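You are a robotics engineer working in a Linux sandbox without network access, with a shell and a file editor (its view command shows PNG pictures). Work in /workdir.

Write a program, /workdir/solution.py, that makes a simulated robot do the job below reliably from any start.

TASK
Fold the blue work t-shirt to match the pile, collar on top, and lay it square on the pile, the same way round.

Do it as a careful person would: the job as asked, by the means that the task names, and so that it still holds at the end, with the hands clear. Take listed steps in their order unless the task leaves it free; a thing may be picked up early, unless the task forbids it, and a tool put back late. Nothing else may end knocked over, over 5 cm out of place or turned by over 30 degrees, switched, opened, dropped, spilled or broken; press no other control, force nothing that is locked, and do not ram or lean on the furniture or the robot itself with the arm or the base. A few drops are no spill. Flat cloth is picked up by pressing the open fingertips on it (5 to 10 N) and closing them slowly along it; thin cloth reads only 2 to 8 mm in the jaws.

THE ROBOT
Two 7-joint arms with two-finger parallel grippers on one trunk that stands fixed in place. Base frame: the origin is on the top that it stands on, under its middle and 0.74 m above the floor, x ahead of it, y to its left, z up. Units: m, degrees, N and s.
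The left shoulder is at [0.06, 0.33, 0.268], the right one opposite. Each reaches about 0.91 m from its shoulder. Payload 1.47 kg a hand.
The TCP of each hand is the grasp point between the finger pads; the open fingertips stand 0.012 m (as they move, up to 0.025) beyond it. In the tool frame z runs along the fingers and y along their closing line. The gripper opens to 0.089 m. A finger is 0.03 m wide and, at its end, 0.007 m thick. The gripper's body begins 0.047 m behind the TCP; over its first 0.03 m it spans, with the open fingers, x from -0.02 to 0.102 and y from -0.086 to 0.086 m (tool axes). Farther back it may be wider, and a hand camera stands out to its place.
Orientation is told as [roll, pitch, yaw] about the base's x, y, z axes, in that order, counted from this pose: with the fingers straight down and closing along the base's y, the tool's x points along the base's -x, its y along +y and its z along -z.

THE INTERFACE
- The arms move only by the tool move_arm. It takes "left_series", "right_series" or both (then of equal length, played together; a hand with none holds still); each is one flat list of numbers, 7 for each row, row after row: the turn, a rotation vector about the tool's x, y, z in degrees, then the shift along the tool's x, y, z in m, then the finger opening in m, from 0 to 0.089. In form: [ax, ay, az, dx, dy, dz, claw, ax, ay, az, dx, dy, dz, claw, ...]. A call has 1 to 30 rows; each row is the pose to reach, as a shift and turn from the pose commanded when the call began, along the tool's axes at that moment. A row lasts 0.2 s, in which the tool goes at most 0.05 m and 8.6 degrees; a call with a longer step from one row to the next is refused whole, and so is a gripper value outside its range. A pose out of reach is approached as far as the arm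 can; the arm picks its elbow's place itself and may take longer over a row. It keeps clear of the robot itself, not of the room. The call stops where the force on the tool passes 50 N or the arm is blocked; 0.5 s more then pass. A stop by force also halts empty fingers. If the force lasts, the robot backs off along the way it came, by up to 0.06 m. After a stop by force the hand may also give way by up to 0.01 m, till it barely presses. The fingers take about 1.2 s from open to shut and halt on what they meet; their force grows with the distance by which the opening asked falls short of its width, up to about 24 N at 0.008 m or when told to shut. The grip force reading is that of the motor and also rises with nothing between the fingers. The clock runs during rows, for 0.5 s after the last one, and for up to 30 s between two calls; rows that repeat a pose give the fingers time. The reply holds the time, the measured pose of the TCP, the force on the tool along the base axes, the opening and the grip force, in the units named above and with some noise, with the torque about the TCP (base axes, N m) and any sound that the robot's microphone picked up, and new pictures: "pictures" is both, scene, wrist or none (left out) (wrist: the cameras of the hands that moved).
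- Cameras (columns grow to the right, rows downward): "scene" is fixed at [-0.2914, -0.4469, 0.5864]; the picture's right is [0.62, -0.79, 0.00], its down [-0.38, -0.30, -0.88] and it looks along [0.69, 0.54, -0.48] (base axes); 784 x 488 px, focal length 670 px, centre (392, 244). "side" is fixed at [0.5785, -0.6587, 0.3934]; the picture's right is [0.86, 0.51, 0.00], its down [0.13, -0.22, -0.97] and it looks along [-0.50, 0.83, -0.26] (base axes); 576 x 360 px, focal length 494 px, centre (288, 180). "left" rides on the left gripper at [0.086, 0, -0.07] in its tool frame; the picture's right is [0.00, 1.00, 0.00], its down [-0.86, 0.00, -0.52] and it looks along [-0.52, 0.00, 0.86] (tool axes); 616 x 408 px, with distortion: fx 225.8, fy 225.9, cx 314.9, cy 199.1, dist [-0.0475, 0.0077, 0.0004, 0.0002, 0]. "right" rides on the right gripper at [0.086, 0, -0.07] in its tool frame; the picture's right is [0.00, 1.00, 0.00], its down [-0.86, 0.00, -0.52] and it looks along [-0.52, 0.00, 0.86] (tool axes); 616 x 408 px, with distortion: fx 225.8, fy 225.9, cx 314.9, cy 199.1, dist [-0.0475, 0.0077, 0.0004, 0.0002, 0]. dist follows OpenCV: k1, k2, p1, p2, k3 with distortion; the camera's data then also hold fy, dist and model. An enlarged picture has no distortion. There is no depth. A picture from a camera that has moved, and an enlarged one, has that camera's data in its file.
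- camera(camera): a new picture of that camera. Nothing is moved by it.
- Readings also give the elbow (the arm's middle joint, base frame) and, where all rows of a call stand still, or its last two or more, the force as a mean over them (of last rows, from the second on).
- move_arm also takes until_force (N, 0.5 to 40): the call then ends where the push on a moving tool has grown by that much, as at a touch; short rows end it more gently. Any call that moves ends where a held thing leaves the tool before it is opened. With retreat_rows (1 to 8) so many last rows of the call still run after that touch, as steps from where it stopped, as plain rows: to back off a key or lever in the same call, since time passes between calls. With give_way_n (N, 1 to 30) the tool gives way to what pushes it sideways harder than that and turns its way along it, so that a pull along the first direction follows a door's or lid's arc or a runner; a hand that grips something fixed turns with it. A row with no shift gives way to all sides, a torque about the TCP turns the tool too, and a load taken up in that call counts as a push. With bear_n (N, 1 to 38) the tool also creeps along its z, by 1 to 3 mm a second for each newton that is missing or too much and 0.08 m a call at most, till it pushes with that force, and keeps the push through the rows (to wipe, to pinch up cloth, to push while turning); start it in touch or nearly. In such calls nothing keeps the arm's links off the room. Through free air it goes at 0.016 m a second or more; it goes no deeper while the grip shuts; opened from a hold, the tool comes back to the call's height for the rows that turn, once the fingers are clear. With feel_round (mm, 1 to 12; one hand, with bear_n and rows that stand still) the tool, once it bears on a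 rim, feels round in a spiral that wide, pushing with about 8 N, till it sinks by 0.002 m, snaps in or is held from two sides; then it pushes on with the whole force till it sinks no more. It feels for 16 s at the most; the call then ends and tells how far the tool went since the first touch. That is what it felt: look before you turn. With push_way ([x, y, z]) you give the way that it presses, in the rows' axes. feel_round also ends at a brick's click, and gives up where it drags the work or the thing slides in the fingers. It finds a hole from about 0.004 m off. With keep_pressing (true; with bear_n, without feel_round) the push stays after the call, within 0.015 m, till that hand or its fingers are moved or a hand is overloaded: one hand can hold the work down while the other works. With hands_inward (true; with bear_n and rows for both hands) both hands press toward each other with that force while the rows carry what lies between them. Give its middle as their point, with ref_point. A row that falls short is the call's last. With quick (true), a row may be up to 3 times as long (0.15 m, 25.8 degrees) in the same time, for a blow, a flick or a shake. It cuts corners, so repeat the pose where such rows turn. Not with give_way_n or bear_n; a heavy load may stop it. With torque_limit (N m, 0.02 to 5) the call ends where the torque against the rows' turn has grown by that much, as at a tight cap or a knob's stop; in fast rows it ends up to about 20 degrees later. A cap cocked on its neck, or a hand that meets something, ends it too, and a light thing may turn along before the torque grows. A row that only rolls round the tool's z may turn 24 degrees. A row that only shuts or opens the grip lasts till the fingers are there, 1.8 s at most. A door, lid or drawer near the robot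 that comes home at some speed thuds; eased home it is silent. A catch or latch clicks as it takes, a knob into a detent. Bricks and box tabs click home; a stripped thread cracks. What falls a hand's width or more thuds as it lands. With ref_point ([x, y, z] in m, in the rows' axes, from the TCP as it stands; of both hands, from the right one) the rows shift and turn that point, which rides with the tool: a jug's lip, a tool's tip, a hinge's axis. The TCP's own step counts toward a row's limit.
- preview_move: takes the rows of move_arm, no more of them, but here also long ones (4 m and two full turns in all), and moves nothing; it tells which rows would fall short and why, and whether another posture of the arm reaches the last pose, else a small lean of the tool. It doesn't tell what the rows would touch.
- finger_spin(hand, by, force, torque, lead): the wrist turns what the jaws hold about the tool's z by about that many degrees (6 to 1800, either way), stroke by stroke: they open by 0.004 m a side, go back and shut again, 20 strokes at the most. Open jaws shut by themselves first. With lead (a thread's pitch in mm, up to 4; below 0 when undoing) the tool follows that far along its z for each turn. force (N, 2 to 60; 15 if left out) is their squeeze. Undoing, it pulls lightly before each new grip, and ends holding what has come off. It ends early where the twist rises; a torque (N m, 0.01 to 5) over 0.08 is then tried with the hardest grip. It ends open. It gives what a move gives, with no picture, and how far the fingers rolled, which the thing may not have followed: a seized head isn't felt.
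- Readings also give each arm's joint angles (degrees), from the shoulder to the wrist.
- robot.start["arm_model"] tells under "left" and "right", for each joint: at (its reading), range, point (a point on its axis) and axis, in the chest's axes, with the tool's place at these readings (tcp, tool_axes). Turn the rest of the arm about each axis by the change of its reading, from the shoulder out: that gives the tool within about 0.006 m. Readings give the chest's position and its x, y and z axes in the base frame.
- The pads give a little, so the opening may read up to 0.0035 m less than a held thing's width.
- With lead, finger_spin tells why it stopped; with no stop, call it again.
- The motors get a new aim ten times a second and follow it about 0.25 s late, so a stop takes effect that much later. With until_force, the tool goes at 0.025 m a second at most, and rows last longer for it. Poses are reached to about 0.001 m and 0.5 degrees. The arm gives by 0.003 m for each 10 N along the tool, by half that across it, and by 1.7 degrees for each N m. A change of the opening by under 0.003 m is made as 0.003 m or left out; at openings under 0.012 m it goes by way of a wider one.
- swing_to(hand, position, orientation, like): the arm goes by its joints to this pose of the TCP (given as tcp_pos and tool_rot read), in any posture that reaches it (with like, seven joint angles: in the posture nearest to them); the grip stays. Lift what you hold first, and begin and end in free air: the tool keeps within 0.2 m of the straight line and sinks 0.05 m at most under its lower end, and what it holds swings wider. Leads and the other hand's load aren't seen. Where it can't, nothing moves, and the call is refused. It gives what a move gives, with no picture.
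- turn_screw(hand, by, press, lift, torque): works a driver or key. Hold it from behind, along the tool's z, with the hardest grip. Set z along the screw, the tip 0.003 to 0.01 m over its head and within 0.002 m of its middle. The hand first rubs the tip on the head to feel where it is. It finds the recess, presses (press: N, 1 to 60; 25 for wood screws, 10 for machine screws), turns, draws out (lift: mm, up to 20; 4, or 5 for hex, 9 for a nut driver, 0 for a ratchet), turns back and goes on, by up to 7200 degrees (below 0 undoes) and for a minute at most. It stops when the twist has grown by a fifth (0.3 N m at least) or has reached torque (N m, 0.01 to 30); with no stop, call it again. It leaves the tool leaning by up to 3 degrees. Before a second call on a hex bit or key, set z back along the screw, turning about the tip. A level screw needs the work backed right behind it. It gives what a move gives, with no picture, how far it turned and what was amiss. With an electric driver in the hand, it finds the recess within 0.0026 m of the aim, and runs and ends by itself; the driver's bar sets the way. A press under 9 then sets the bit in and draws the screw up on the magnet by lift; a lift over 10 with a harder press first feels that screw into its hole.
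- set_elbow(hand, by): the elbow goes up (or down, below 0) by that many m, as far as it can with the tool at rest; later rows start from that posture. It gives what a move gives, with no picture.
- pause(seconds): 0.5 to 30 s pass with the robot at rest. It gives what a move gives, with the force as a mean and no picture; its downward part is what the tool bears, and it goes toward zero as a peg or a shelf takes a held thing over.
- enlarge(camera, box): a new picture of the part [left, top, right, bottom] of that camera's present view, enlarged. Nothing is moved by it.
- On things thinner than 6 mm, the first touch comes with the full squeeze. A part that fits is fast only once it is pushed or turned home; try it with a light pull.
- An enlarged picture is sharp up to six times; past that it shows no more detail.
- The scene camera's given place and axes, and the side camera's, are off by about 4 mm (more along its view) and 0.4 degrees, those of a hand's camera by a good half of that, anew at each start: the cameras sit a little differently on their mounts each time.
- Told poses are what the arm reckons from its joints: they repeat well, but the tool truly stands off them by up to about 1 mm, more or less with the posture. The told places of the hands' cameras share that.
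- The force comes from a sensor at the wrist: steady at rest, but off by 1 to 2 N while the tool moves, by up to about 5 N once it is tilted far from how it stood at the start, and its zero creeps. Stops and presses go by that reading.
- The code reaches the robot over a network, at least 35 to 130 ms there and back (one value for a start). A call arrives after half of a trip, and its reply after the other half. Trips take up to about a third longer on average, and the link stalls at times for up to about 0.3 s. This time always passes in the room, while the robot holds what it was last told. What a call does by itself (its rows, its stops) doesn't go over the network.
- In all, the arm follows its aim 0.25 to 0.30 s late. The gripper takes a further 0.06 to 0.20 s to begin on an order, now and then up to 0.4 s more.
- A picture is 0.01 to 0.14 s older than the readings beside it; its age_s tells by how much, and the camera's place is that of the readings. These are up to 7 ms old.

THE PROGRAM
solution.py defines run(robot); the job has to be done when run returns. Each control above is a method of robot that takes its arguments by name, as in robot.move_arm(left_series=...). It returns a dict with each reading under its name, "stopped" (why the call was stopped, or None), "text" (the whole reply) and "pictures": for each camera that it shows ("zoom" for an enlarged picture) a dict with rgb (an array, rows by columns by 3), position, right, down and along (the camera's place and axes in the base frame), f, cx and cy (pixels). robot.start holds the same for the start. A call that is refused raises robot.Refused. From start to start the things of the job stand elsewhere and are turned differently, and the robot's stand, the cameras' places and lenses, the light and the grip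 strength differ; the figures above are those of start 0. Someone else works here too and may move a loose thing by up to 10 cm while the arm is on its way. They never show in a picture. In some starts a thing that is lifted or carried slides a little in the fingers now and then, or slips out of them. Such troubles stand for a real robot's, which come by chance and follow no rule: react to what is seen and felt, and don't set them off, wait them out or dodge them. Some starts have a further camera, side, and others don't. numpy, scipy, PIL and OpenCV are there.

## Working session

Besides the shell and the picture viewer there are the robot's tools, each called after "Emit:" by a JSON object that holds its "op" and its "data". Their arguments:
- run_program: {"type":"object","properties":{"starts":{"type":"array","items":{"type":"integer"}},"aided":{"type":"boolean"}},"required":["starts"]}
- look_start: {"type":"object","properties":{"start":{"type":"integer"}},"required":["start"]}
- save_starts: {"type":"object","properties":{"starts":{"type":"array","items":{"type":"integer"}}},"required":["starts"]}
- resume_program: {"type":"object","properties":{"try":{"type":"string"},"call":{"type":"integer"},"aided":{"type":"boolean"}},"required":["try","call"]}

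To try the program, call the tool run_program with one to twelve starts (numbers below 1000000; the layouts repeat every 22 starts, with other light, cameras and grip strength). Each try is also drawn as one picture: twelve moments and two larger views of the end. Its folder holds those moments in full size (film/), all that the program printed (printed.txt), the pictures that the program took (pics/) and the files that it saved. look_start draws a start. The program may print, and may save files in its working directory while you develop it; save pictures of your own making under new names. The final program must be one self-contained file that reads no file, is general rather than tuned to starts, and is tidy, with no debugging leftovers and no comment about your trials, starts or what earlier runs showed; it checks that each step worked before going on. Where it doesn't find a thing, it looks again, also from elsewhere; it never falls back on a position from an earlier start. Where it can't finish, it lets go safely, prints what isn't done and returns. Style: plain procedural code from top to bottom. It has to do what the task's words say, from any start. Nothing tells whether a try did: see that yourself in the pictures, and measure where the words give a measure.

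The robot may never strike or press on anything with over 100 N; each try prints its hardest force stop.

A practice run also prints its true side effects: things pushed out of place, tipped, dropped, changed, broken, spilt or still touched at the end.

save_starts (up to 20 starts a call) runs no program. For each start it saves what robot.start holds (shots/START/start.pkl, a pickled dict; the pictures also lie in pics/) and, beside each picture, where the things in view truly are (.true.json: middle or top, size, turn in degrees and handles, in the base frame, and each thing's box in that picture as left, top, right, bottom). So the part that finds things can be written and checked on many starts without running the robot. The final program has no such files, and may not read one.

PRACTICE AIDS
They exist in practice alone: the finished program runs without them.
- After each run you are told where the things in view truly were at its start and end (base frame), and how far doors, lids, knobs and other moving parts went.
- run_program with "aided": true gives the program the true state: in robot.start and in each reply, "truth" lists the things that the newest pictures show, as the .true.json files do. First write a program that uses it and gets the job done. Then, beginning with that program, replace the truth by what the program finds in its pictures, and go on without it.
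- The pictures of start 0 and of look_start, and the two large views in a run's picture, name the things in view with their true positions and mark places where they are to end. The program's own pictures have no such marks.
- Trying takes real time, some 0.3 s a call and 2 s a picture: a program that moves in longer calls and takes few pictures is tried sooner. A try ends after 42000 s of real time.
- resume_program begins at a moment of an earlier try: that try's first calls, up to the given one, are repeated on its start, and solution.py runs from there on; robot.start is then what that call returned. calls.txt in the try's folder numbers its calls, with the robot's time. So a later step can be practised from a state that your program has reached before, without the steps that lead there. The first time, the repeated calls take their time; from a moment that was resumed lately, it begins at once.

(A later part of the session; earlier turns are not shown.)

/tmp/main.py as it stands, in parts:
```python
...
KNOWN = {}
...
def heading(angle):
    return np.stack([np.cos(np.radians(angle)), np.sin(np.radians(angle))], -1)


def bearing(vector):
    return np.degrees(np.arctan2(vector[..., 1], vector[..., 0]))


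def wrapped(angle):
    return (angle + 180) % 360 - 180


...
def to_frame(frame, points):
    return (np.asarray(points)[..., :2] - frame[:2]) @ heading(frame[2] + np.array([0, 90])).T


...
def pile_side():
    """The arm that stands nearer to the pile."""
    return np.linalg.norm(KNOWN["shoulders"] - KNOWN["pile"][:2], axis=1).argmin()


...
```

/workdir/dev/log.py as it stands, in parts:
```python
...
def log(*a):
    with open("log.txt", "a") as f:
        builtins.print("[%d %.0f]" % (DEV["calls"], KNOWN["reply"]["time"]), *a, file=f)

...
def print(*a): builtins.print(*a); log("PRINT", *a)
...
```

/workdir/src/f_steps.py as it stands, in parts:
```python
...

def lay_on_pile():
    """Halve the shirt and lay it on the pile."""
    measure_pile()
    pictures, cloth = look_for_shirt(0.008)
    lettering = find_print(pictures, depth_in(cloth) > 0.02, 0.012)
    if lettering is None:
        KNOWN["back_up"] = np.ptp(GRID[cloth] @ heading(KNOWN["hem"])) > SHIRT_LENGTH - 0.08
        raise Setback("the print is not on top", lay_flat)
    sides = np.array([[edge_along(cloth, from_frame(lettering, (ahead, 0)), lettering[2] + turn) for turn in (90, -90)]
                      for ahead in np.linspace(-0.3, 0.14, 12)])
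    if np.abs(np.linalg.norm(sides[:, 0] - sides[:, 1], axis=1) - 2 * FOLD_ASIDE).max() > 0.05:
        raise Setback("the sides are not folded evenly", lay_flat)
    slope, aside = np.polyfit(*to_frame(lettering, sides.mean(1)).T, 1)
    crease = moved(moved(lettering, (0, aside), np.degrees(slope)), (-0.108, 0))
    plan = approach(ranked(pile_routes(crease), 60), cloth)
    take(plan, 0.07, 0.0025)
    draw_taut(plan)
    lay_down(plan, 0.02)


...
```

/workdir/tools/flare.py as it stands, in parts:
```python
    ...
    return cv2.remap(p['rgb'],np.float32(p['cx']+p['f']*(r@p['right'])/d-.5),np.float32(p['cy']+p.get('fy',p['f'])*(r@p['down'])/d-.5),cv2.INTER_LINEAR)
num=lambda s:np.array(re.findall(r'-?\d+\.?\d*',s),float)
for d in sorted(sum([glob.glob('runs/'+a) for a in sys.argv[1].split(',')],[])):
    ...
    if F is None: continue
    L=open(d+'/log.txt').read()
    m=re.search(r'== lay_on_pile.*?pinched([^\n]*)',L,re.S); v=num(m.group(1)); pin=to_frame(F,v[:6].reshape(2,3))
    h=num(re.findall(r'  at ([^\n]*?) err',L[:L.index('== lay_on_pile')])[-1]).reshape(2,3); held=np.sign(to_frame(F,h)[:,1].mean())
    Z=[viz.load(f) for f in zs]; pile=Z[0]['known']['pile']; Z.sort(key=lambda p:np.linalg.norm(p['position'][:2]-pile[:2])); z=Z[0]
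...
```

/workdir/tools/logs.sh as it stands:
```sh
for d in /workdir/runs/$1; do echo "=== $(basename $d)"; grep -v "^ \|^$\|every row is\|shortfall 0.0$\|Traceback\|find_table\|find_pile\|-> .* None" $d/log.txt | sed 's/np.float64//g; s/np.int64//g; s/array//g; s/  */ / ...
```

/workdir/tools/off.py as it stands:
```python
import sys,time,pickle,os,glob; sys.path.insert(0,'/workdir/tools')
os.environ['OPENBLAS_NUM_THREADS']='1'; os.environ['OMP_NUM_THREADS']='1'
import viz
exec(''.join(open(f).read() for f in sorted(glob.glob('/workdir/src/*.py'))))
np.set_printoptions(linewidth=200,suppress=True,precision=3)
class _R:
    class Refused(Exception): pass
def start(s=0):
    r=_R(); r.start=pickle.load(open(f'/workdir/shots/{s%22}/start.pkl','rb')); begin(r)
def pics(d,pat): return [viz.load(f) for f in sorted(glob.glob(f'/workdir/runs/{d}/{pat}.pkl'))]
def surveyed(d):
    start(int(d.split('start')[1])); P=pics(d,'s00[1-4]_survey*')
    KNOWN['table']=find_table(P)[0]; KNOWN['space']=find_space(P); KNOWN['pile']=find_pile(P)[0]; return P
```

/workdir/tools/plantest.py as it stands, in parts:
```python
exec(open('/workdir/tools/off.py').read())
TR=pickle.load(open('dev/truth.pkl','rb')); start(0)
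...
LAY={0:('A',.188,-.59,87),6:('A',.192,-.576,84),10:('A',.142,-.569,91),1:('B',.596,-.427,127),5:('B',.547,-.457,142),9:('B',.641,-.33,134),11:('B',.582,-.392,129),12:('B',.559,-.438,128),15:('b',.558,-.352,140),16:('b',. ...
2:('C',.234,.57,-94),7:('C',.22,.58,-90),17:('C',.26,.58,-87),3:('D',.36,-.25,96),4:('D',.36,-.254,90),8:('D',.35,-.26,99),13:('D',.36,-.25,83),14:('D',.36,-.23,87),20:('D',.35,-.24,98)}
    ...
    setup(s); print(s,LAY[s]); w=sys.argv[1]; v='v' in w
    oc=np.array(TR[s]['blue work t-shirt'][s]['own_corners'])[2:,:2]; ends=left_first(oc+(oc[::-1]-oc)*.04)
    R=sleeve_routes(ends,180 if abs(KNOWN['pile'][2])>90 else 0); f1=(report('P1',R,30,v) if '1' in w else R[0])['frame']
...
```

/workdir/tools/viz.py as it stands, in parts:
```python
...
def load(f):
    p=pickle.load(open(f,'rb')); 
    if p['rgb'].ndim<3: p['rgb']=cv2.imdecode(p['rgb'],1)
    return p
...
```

```bash
cd /workdir && bash tools/logs.sh '025*' xxxx | grep -E 'taut|start|!!.*short|plans|pinched|STOP' | cut -c1-170; python3 tools/packs.py '025*' 440 1 1; python3 tools/strips.py '025*'; python3 tools/flare.py '025*'
```

```text
=== 025_start33
[17 28] plans 9 20.7s [27, 31, 31] price 14 45.0 [ .092 .099 .431 -.24 ]
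[25 71] pinched [.056 .204 .008] [ .483 -.173 .004] [4.3 4.3]
[28 80] taut .551 -> .651 lean [19. 40.] w [4. 4.3] dF [.6 .6]
[41 97] plans 8 13.4s [20, 25] price 4 45.0 [ .293 .236 .592 -.063]
[49 133] pinched [.254 .239 .005] [ .557 -.018 .003] [4. 4.7]
[52 142] taut .385 -> .411 lean [40. 26.] w [4. 4.3] dF [2.1 1.8]
[63 163] plans 24 21.2s [39, 39, 42, 54] price 25 -55.0 [ .033 .167 .372 -.316]
[71 209] pinched [ .288 -.232 .002] [ .507 -.022 .003] [4.3 4. ]
[74 219] taut .531 -> .588 lean [17. 7.] w [4. 3.7] dF [2.6 2.4]
[92 248] plans 2 40.2s [13, 33, 53] price 0 38.308642569360785 [ .646 -.23 .751 -.364]
[100 295] pinched [ .356 -. .013] [ .235 -.08 .007] [7.7 7.7]
[103 306] taut .152 -> .171 lean [61. 22.] w [6.5 6.5] dF [2.4 1.7]
=== 025_start35
[15 24] plans 18 20.8s [9, 9, 9, 11] price 2 -10.0 [.275 .494 .192 .022]
[23 63] pinched [.237 .605 .004] [.364 .036 .003] [4.4 3.9]
[26 72] taut .550 -> .650 lean [33. 27.] w [4.4 3.6] dF [.4 .7]
[37 88] plans 8 12.4s [12, 14, 14] price 3 .0 [.508 .508 .508 .085]
[45 128] pinched [.513 .422 .003] [.419 .03 .003] [2.9 3.1]
[48 137] taut .388 -> .427 lean [39. 45.] w [2.3 3.1] dF [2.5 2.5]
[59 162] plans 32 20.9s [18, 18, 23, 23] price 12 70.0 [ .549 .484 .347 -.07 ]
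[67 210] pinched [.496 .161 .004] [.217 .15 .003] [7.5 3.9]
[70 219] taut .530 -> .584 lean [18. 12.] w [6.8 3.9] dF [2.8 2.5]
[86 243] plans 4 37.9s [9, 11] price 0 -5.685568569778866 [ .526 -.194 .509 -.364]
[94 291] pinched [.283 .298 .006] [.432 .25 .006] [8.1 7.3]
[97 302] taut .151 -> .169 lean [17. 13.] w [7.5 6.5] dF [2. 1.8]
=== 025_start38
[17 27] plans 9 19.6s [47, 51, 52] price 31 45.0 [ .068 .093 .407 -.246]
[25 69] pinched [.016 .216 .008] [ .261 -.32 .005] [4.5 4. ]
[28 78] taut .550 -> .650 lean [19. 40.] w [4.5 4. ] dF [.5 .7]
[41 96] plans 4 11.4s [29, 30] price 13 45.0 [ .269 .23 .568 -.069]
[49 126] pinched [.214 .219 .006] [ .514 -.022 .003] [3.5 3.5]
[52 135] taut .383 -> .402 lean [40. 26.] w [3.5 3.5] dF [2.3 2.2]
[63 157] plans 24 21.0s [51, 74, 74] price 36 -55.0 [ .063 .209 .402 -.274]
[71 204] pinched [ .268 -.23 .002] [ .49 -.023 .003] [4.5 4.7]
[74 214] taut .533 -> .592 lean [7. 4.] w [4.5 4. ] dF [1.9 2.4]
[92 243] plans 2 40.9s [19, 23, 27, 88] price 0 34.14000393546448 [ .604 -.235 .699 -.376]
[100 291] pinched [.383 .047 .012] [ .26 -.032 .006] [7.5 7.3]
[103 302] taut .151 -> .170 lean [77. 10.] w [6.7 6.7] dF [1.4 1.9]
=== 025_start43
[17 28] plans 9 20.9s [24, 24, 26] price 11 45.0 [ .098 .087 .437 -.252]
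[25 72] pinched [.051 .163 .007] [ .525 -.144 .004] [6.1 4.5]
[28 82] taut .549 -> .649 lean [17. 40.] w [4.8 4. ] dF [.4 .8]
[39 98] plans 8 12.0s [18, 23, 25] price 4 40.0 [ .315 .214 .587 -.11 ]
[47 134] pinched [.268 .211 .003] [ .56 -.045 .003] [2.9 3.2]
[50 143] taut .389 -> .420 lean [40. 26.] w [2.9 2.9] dF [2.4 2.6]
[61 164] plans 32 22.5s [37, 37, 42] price 17 130.0 [ .108 .198 .487 -.254]
[69 210] pinched [.352 .126 .003] [ .124 -.067 .01 ] [3.5 4. ]
[72 218] taut .530 -> .588 lean [ 4. 15.] w [3.5 4. ] dF [1.9 1.8]
[90 247] plans 2 40.0s [8, 11, 13] price 0 32.63861794670518 [ .616 -.285 .708 -.43 ]
[98 296] pinched [.301 .027 .014] [.411 .124 .005] [9.6 7.7]
[101 308] taut .152 -> .171 lean [64. 18.] w [7.7 6.7] dF [.8 1.1]
=== 025_start44
[17 32] plans 9 21.0s [26, 27, 29] price 13 .0 [ .182 .116 .182 -.364]
[25 72] pinched [.108 .21 .006] [ .366 -.306 .003] [5.1 3.6]
[28 82] taut .551 -> .651 lean [38. 28.] w [5.1 3.2] dF [.8 .6]
[41 99] plans 4 10.4s [46, 50, 52, 55] price 32 .0 [ .442 .214 .442 -.209]
[49 134] pinched [.391 .089 .003] [ .419 -.304 .003] [4. 4.7]
[52 144] taut .387 -> .419 lean [34. 35.] w [4. 4.] dF [2.8 2.8]
[63 165] plans 32 24.5s [26, 26, 28, 28] price 14 90.0 [ .25 .195 .25 -.395]
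[71 211] pinched [.424 .136 .003] [.144 .123 .003] [4. 4.4]
[74 221] taut .529 -> .583 lean [ 6. 11.] w [4. 4.4] dF [2.6 2.4]
[92 255] plans 2 37.1s [16, 16, 18] price 0 -2.4565069791924543 [ .341 -.509 .333 -.678]
[100 307] pinched [ .277 -.052 .012] [ .422 -.055 .005] [8. 7.6]
[103 318] taut .149 -> .168 lean [60. 8.] w [6.5 7.2] dF [1. .8]
=== 025_start61
[17 30] plans 18 21.3s [18, 19, 19, 19] price 5 -160.0 [ .366 .18 .53 -.271]
[25 68] pinched [.306 .329 .003] [ .131 -.225 .008] [4.4 4.7]
[28 78] taut .551 -> .651 lean [14. 20.] w [3.9 4.7] dF [.6 .7]
[39 93] plans 12 13.9s [19, 22] price 2 165.0 [ .281 .362 .171 -.046]
[47 130] pinched [.154 .055 .004] [ .32 -.315 .003] [2.9 4.4]
[50 140] taut .384 -> .434 lean [58. 49.] w [2.3 3.9] dF [1.6 1. ]
[61 156] plans 32 22.7s [25, 25, 26, 26] price 15 90.0 [ .304 .381 .304 -.209]
[69 202] pinched [.215 .011 .004] [ .541 -.048 .003] [3.9 3.9]
[72 211] taut .529 -> .589 lean [3. 4.] w [3.9 3.9] dF [1.9 2.2]
[90 241] plans 2 37.4s [30, 33] price 0 -175.73652329022588 [.091 .645 .105 .466]
[98 292] pinched [.486 .101 .005] [.332 .108 .011] [8.1 6. ]
[101 303] taut .159 -> .178 lean [ 7. 90.] w [7.3 5.2] dF [1.6 1.8]
stations [-0.39  -0.33  -0.22  -0.112  0.     0.1    0.16 ]
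025_33 held [119 124 124 125 123 125 125] pinch  78 w 7.7 
       laid [133 135 122 130 126 121 119] pinch  66 w 7.7 
025_35 held [116 117 119 120 120 123 123] pinch  69 w 7.3 
       laid [146 145 137 133 125 121 119] pinch  87 w 8.1 
025_38 held [116 121 121 118 117 118 115] pinch  68 w 7.3 
       laid [141 143 141 139 133 132 128] pinch  77 w 7.5 
025_43 laid [ 77  97 118 130 134 137 135] pinch  74 w 7.7 
       held [151 145 141 136 127 121 118] pinch  71 w 9.6 
025_44 laid [112 124 127 129 126 123 119] pinch  76 w 7.6 
       held [139 133 130 132 129 132 131] pinch  68 w 8.0 
025_61 laid [141 133 129 130 127 129 125] pinch  78 w 8.1 
       held [130 134 132 129 128 126 122] pinch  75 w 6.0 
025_33 held wall [123 125 124 125] p  78 w 7.7 pack [132 143 162] flare  36 cuff [108 -85] -> [156  10] hem 28 -> 97
       laid far  [134 130 125 119] p  66 w 7.7 pack [138 146 148] flare  29 cuff [ 97 -82] -> [150   0] hem 31 -> 59
025_35 held wall [117 120 122 123] p  69 w 7.3 pack [133 152 162] flare  37 cuff [104 -93] -> [165  11] hem 45 -> 154
       laid far  [145 133 125 119] p  87 w 8.1 pack [136 131 128] flare  10 cuff [ 88 -88] -> [126   3] hem 64 -> 24
025_38 held wall [120 118 117 115] p  68 w 7.3 pack [118 111  99] flare -20 cuff [ 92 -77] -> [104 -44] hem 34 -> 39
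       laid far  [142 139 132 128] p  77 w 7.5 pack [143 147 140] flare  16 cuff [102 -66] -> [136  20] hem 46 -> 54
025_43 laid wall [ 88 130 136 135] p  74 w 7.7 pack [143 157 179] flare  41 cuff [ 88 -70] -> [147  98] hem 29 -> 120
       held far  [149 136 124 118] p  71 w 9.6 pack [127 135 143] flare  27 cuff [111 -83] -> [124 -39] hem 63 -> 69
025_44 laid wall [117 129 126 119] p  76 w 7.6 pack [133 133 136] flare  14 cuff [ 85 -79] -> [129   2] hem 40 -> 28
       held far  [146 132 129 131] p  68 w 8.0 pack [136 143 153] flare  24 cuff [114 -81] -> [153 -32] hem 102 -> 75
025_61 laid wall [138 130 128 125] p  78 w 8.1 pack [130 144 172] flare  41 cuff [ 93 -61] -> [133  29] hem 67 -> 134
       held far  [133 129 127 122] p  75 w 6.0 pack [140 137 130] flare  13 cuff [ 84 -84] -> [139 -25] hem 60 -> 58
```

View /workdir/view/a.jpg

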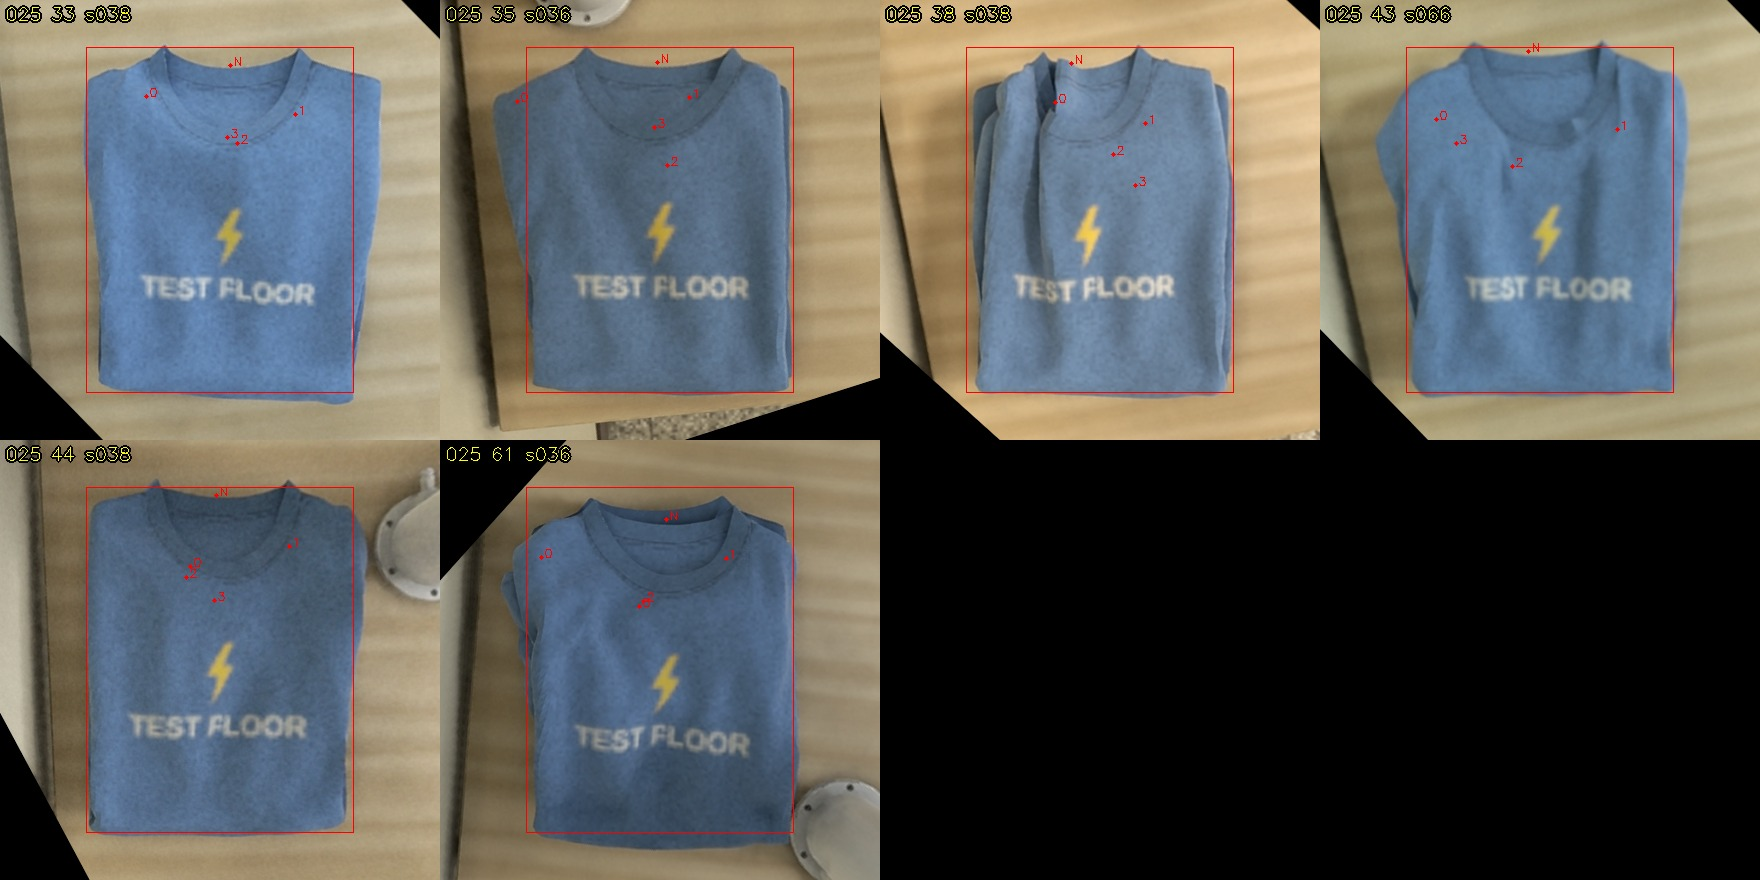

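View /workdir/view/b.jpg

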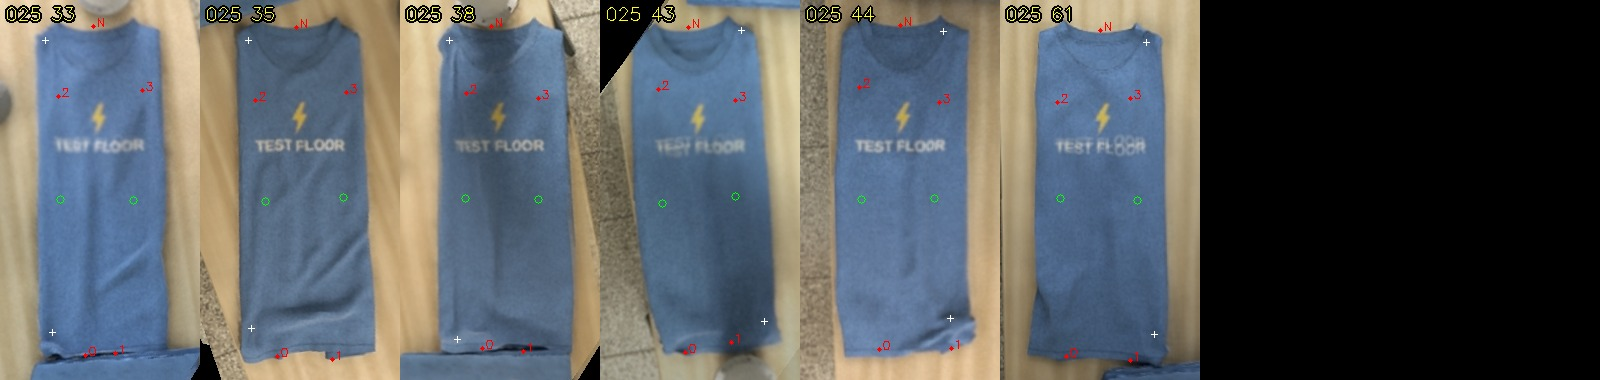

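```bash
cd /workdir && cat > tools/trace.py <<'E'
# own corners through P4, in the frame of the hands (toward collar, toward wall side, up)
exec(open('/workdir/tools/off.py').read())
num=lambda s:np.array(re.findall(r'-?\d+\.?\d*',s),float)
for d in sorted(sum([glob.glob('runs/'+a) for a in sys.argv[1].split(',')],[])):
    fs=[f for f in sorted(glob.glob(d+'/s*.pkl')) if 'lay_on_pile' in f or 'check' in f or 'square' in f]
    L=open(d+'/log.txt').read()
    if '== lay_on_pile' not in L: continue
    L=L[L.index('== lay_on_pile'):]; pin=num(re.search(r'pinched([^\n]*)',L).group(1))[:6].reshape(2,3)
    print(d); last=None; seen=set()
    for f in fs:
        p=pickle.load(open(f,'rb')); pile=p['known']['pile']; tag=re.search(r'_z(\d\d)',f); tag=tag.group(0) if tag else ('strip' if 'lay_on' in f else 'pack')
        for t in p['truth'] or []:
            if t['name'].startswith('blue') and tag not in seen:
                seen.add(tag)
                if tag=='strip':
                    a=bearing(pin[0]-pin[1])+90; a+=180*(heading(a)@(np.array(t['neck'])[:2]-pin.mean(0)[:2])<0); F=np.array([*pin.mean(0)[:2],a])
                else: F=pile
                g=lambda q:'%5d%5d%4d'%tuple(np.round(np.r_[to_frame(F,np.array(q)),q[2]]*1000))
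                print('  ',tag.ljust(6),*[n+g(q) for n,q in zip(('N','| h0','| h1','| c2','| c3'),[t['neck']]+t['own_corners'])], '| C',g(t['centre']))
E
python3 tools/trace.py '025*,024*'
```

```text
runs/024_start24
   strip  N  347  -21   2 | h0 -310   63   1 | h1 -312  -59   2 | c2  195   61  11 | c3  225  -49   5 | C    43   -4   8
   _z41   N  248   -2  91 | h0  195  116 122 | h1  202  -20 113 | c2  188   -5 186 | c3  205   42 156 | C   203   11 268
   _z27   N  200  -28  12 | h0  151   66  60 | h1  155  -56  62 | c2  101  -17  80 | c3  132    2  60 | C    77  -14 144
   pack   N  160  -33  61 | h0  111   70  64 | h1  107  -59  67 | c2   43  -19  71 | c3   85   -5  72 | C   -24  -12  73
runs/024_start25
   strip  N  355   -2   2 | h0 -313   73   2 | h1 -306  -44   2 | c2  199   49   1 | c3  226  -58   7 | C    47    1   7
   _z41   N  223  -14  90 | h0  188  134 132 | h1  188   -1 134 | c2  193   33 198 | c3  224   34 168 | C   200   11 275
   _z26   N  194  -11  13 | h0   93  154   7 | h1  110  -10  67 | c2   74   15  67 | c3  123   45  60 | C    65   10 143
   pack   N  173   -7  61 | h0   87  172  34 | h1   96  -15  64 | c2   54   18  71 | c3   89   52  66 | C   -24    8  71
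runs/024_start29
   strip  N  347    6   2 | h0 -301   40   6 | h1 -284  -34   2 | c2  220   15   5 | c3  214  -57   1 | C    44   -3   9
   _z41   N  234   23  95 | h0  200   94 124 | h1  232  -54 125 | c2  229  -17 186 | c3  208   15 181 | C   203   15 275
   _z27   N  195   15  24 | h0  148   92  61 | h1  159  -74  66 | c2  103  -28  64 | c3  100    2  73 | C    69    0 146
   pack   N  152   -5  61 | h0  111   70  69 | h1  100  -79  64 | c2   56  -36  68 | c3   52   -2  65 | C   -31   -6  73
runs/024_start32
   strip  N  350   -2   2 | h0 -274   88 -43 | h1 -277  -46 -25 | c2  242   29  12 | c3  197  -66   1 | C    46    0   7
   _z42   N  227   24  85 | h0  187  120 107 | h1  156 -102 103 | c2  214 -107 100 | c3  216   22 168 | C   207   11 259
   _z28   N  186   21  16 | h0  149  130  56 | h1  135  -97  60 | c2  162 -119  32 | c3  122   28  64 | C    81    5 132
   pack   N  178   33  60 | h0  124  135  78 | h1  118 -106  60 | c2  149 -147  48 | c3   86   33  64 | C    -3    5  70
runs/024_start37
   strip  N  345  -12   2 | h0 -277   86   6 | h1 -251  -26  25 | c2  220   54   1 | c3  235   12  13 | C    49    0  10
   _z42   N  257   -6 103 | h0  194  109 140 | h1  194  -12 117 | c2  210  -32 172 | c3  205   54 182 | C   204   17 273
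   _z28   N  202  -15  22 | h0  134  113  60 | h1  136  -29  61 | c2  117  -52  78 | c3   94   50  70 | C    68    4 144
   pack   N  162   -9  61 | h0   97  120  65 | h1  101  -32  69 | c2   71  -51  77 | c3   65   53  73 | C   -22    7  74
runs/025_start33
   strip  N  346   10   2 | h0 -311   19  11 | h1 -307  -41   2 | c2  207   79   1 | c3  219  -89   7 | C    43   -7   7
   _z42   N  234   11  87 | h0  193   95 101 | h1  203  -39 117 | c2  188   16 165 | c3  223   17 163 | C   201    5 265
   _z27   N  193    2  13 | h0  174   85  61 | h1  140  -64  61 | c2  116   -1  63 | c3  135    4  64 | C    74   -5 139
   pack   N  162  -11  61 | h0  129   77  62 | h1  110  -79  63 | c2   80  -18  64 | c3   86   -8  79 | C   -16  -12  73
runs/025_start35
   strip  N  345   -1   2 | h0 -310   70   2 | h1 -321  -40   2 | c2  203   88   1 | c3  209  -95   5 | C    38    1   7
   _z41   N  230   -5 100 | h0  191  116 110 | h1  196  -18 118 | c2  176   -1 200 | c3  216  -26 174 | C   199    9 273
   _z26   N  195   -1  23 | h0  139  143  33 | h1  157  -23  63 | c2   79   -9  66 | c3  138    5  67 | C    73   11 142
   pack   N  164    2  61 | h0  124  149  56 | h1  128  -30  65 | c2   57   -8  64 | c3   97    6  73 | C   -16   11  72
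runs/025_start38
   strip  N  344   28   2 | h0 -299   33  27 | h1 -303  -47   2 | c2  210   74   1 | c3  202  -70  13 | C    38    3   8
   _z42   N  266   18 105 | h0  182   32 109 | h1  195  -28 129 | c2  169  -13 188 | c3  224  -26 223 | C   204    4 277
   _z27   N  217   36  33 | h0  157   35  63 | h1  135  -39  60 | c2   88  -14  65 | c3  102  -27  99 | C    74    0 146
   pack   N  164   30  67 | h0  123   47  64 | h1  100  -48  65 | c2   68  -14  73 | c3   36  -37  90 | C   -19   -1  74
runs/025_start43
   strip  N  344  -13   2 | h0 -301   59   2 | h1 -290  -36   2 | c2  228   61  14 | c3  190  -90   1 | C    45   -6   9
   _z42   N  222   20  83 | h0  188  101 124 | h1  175  -62 124 | c2  201   22 174 | c3  192   78 171 | C   201   23 272
   _z27   N  194   32  14 | h0  132  117  60 | h1  131  -73  60 | c2   93   34  69 | c3  109   98  68 | C    70   21 142
   pack   N  176   12  61 | h0  105  108  69 | h1   95  -81  60 | c2   56   29  77 | c3   79   88  77 | C   -18   13  74
runs/025_start44
   strip  N  348   -6   2 | h0 -301   38  10 | h1 -299 -105   2 | c2  223   77   5 | c3  193  -85   1 | C    43   -6   7
   _z42   N  218    1  82 | h0  182   37 125 | h1  198  -46 112 | c2  219   53 179 | c3  184   11 174 | C   206   11 267
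   _z27   N  198   -1  11 | h0  119   32  60 | h1  156  -66  62 | c2  139   26  75 | c3   87    3  71 | C    74    2 141
   pack   N  172    3  61 | h0   98   31  64 | h1  118  -73  66 | c2   86   35  84 | c3   62    6  74 | C   -15    5  73
runs/025_start61
   strip  N  339    5   2 | h0 -316   60   2 | h1 -321  -69   2 | c2  192   87   5 | c3  203  -59   1 | C    38    0   9
   _z41   N  191  -13 106 | h0  164  110 110 | h1  145  -59 112 | c2  191    9 196 | c3  148   14 179 | C   167    6 278
   _z27   N  169    8  61 | h0  131  131  61 | h1  128  -64  64 | c2  101   20  74 | c3   68   24  65 | C    58    6 146
   pack   N  147   -7  61 | h0  107  124  68 | h1  106  -69  67 | c2   61   18  80 | c3   55   21  64 | C   -28    2  76
```

```bash
cd /workdir && cat tools/hangs.py; ls runs/025_start33 runs/025_start33/film | tr '\n' ' ' | cut -c1-2500; python3 tools/packs.py '025*' 440 4 1
```

```text
# crops of the fixed cameras' snaps round the hanging shirt: hangs.py RUNS PATTERN [size] [cols]
exec(open('/workdir/tools/off.py').read())
ims=[]; S=int(sys.argv[3]) if len(sys.argv)>3 else 300; R=float(sys.argv[5]) if len(sys.argv)>5 else .27
for d in sorted(sum([glob.glob('runs/'+p) for p in sys.argv[1].split(',')],[])):
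    for f in sorted(glob.glob(d+'/s*.pkl')):
        if not re.search(sys.argv[2],f): continue
        p=viz.load(f); t=[t for t in p['truth'] or [] if t['name'].startswith('blue')]
        if not t: continue
        c=np.array(t[0].get('centre') or t[0].get('center') or t[0]['pos']); u,v=viz.project(p,c); h=p['f']*R/((c-p['position'])@p['along'])
        M=np.array([[S/2/h,0,S/2-u*S/2/h],[0,S/2/h,S/2-v*S/2/h]]); im=np.uint8(255*(cv2.warpAffine(p['rgb'],M,(S,S),flags=cv2.INTER_CUBIC)/255)**.7).copy()
        for k,Q in enumerate(t[0]['own_corners']+[t[0]['neck']]):
            q=np.int32(M@[*viz.project(p,np.array(Q)),1]); cv2.circle(im,q,2,(255,0,0),-1); cv2.putText(im,'0123N'[k],q+[3,0],0,.4,(255,0,0),1)
        ims.append(viz.label(im,d[5:].replace('_start',' ')+' '+' '.join(f[:-4].split('_')[-2:])))
viz.tile(ims,int(sys.argv[4]) if len(sys.argv)>4 else 6,'view/c.jpg')
runs/025_start33: calls.txt film film.png known_0.pk known_111.pk known_12.pk known_36.pk known_58.pk known_82.pk log.txt pics printed.txt s001_survey_leftT.pkl s002_survey_rightT.pkl s003_survey_leftT.pkl s004_survey_rightT.pkl s005_survey_rightT.pkl s006_open_hem_leftT.pkl s007_open_hem_rightT.pkl s008_open_hem_left.pkl s009_open_hem_right.pkl s010_open_hem_z55_scene.pkl s011_open_hem_z55_side.pkl s012_open_hem_z21_scene.pkl s013_open_hem_z21_side.pkl s014_lay_flat_leftT.pkl s015_lay_flat_rightT.pkl s016_lay_flat_left.pkl s017_lay_flat_right.pkl s018_lay_flat_z69_scene.pkl s019_lay_flat_z69_side.pkl s020_fold_sides_leftT.pkl s021_fold_sides_rightT.pkl s022_fold_sides_left.pkl s023_fold_sides_right.pkl s024_fold_sides_z49_scene.pkl s025_fold_sides_z49_side.pkl s026_fold_sides_z24_scene.pkl s027_fold_sides_z24_side.pkl s028_lay_on_pile_rightT.pkl s029_lay_on_pile_leftT.pkl s030_lay_on_pile_rightT.pkl s031_lay_on_pile_left.pkl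 s032_lay_on_pile_right.pkl s033_lay_on_pile_z42_scene.pkl s034_lay_on_pile_z42_side.pkl s035_lay_on_pile_z27_scene.pkl s036_lay_on_pile_z27_side.pkl s037_check_pile_rightT.pkl s038_check_pile_packleft_zoom.pkl s039_check_pile_packright_zoom.pkl s040_check_pile_packside_zoom.pkl solution.py  runs/025_start33/film: 00_0s.png 01_22s.png 02_61s.png 03_76s.png 04_93s.png 05_133s.png 06_151s.png 07_209s.png 08_235s.png 09_280s.png 10_310s.png 11_340s.png 
```

View /workdir/view/a.jpg

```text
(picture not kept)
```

```bash
which gcc g++ cc clang tcc rustc go node java as ld 2>/dev/null; python3 -V; python3 -m pip list 2>/dev/null | head -60; nproc; free -g | head -2; cd /workdir; cat dev/x_p4.py; sed -n 78,125p runs/025_start33/calls.txt | cut -c1-110; grep -h "== \|END" runs/025_start33/log.txt runs/025_start35/log.txt
```

```text
Python 3.13.15
2
               total        used        free      shared  buff/cache   available
Mem:               3           0           3           0           0           3

def _truth(tag):
    for cam in ("left", "right", "scene"):
        DEV["tag"] = "z_" + tag; r = call("camera", camera=cam); DEV["tag"] = ""
        for t in r.get("truth") or []:
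            if t["name"].startswith("blue"):
                g = lambda q: np.round(np.r_[to_frame(KNOWN["pile"], np.array(q)), q[2]] * 1000).astype(int)
                log("  TRUE", tag, "N", g(t["neck"]), "hem", *map(g, t["own_corners"][:2])); return
def _tilt(r, plan):
    if DEV["step"] != "lay_on_pile": return
    far = 1 - pile_side(); _truth("0")
    for dz in (.012, -.012):
        d = np.array([0, 0, dz]) @ pose_now(far)[1]
        call("move_arm", **{HANDS[far] + "_series": sum([[0, 0, 0, *(d * k).tolist(), 0] for k in (.3, .6, 1, 1, 1, 1)], [])}); _truth("%+.3f" % dz)
wrap("draw_taut", after=_tilt)
def square_up():
    """See that the shirt lies square on the pile."""
    DEV["step"] = "square_up"; _enter("square_up")()
    find_pack(); P = KNOWN["pile"]
    try:
        pull(from_frame(P, (.11, -.085)), from_frame(P, (.11, -.11)), P[2] + 90); find_pack()
        pull(from_frame(P, (-.125, -.07)), from_frame(P, (-.15, -.07)), P[2]); find_pack()
    except Setback as e: log("PRINT", e); stand_back()
    withdraw()
78 222.1 s camera
79 222.2 s camera
80 224.9 s move_arm
81 226.3 s move_arm
82 227.5 s move_arm
83 233.2 s move_arm
84 235.4 s swing_to
85 237.8 s swing_to
86 241.0 s move_arm
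87 241.0 s camera
88 245.8 s move_arm
89 246.9 s swing_to
90 248.1 s swing_to
91 248.1 s camera
92 248.2 s camera
93 280.0 s swing_to
94 284.0 s swing_to
95 287.8 s move_arm
96 287.8 s preview_move
97 287.9 s camera
98 287.9 s camera
99 290.1 s move_arm
100 295.4 s move_arm
101 297.0 s move_arm
102 301.7 s move_arm
103 305.5 s move_arm
104 305.7 s camera
105 305.8 s camera
106 309.5 s move_arm
107 309.6 s camera
108 309.7 s camera
109 313.5 s move_arm
110 315.6 s move_arm
111 317.5 s move_arm
112 323.5 s move_arm
113 327.2 s swing_to
114 330.7 s swing_to
115 334.4 s move_arm
116 334.5 s camera
117 334.6 s camera
118 334.6 s enlarge
119 334.7 s camera
120 334.8 s enlarge
121 334.8 s camera
122 334.9 s camera
123 334.9 s enlarge
124 339.6 s move_arm
[0 0] == survey () wall 0
[12 22] == open_hem () wall 29
[36 88] == lay_flat () wall 882
[58 152] == fold_sides () wall 1580
[82 228] == lay_on_pile () wall 2248
[111 318] == check_pile () wall 3060
[124 340] END wall 3080
[0 0] == survey () wall 0
[12 21] == open_hem () wall 28
[32 79] == lay_flat () wall 713
[54 147] == fold_sides () wall 1474
[78 228] == lay_on_pile () wall 2108
[105 314] == check_pile () wall 2982
[118 329] END wall 2999
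```

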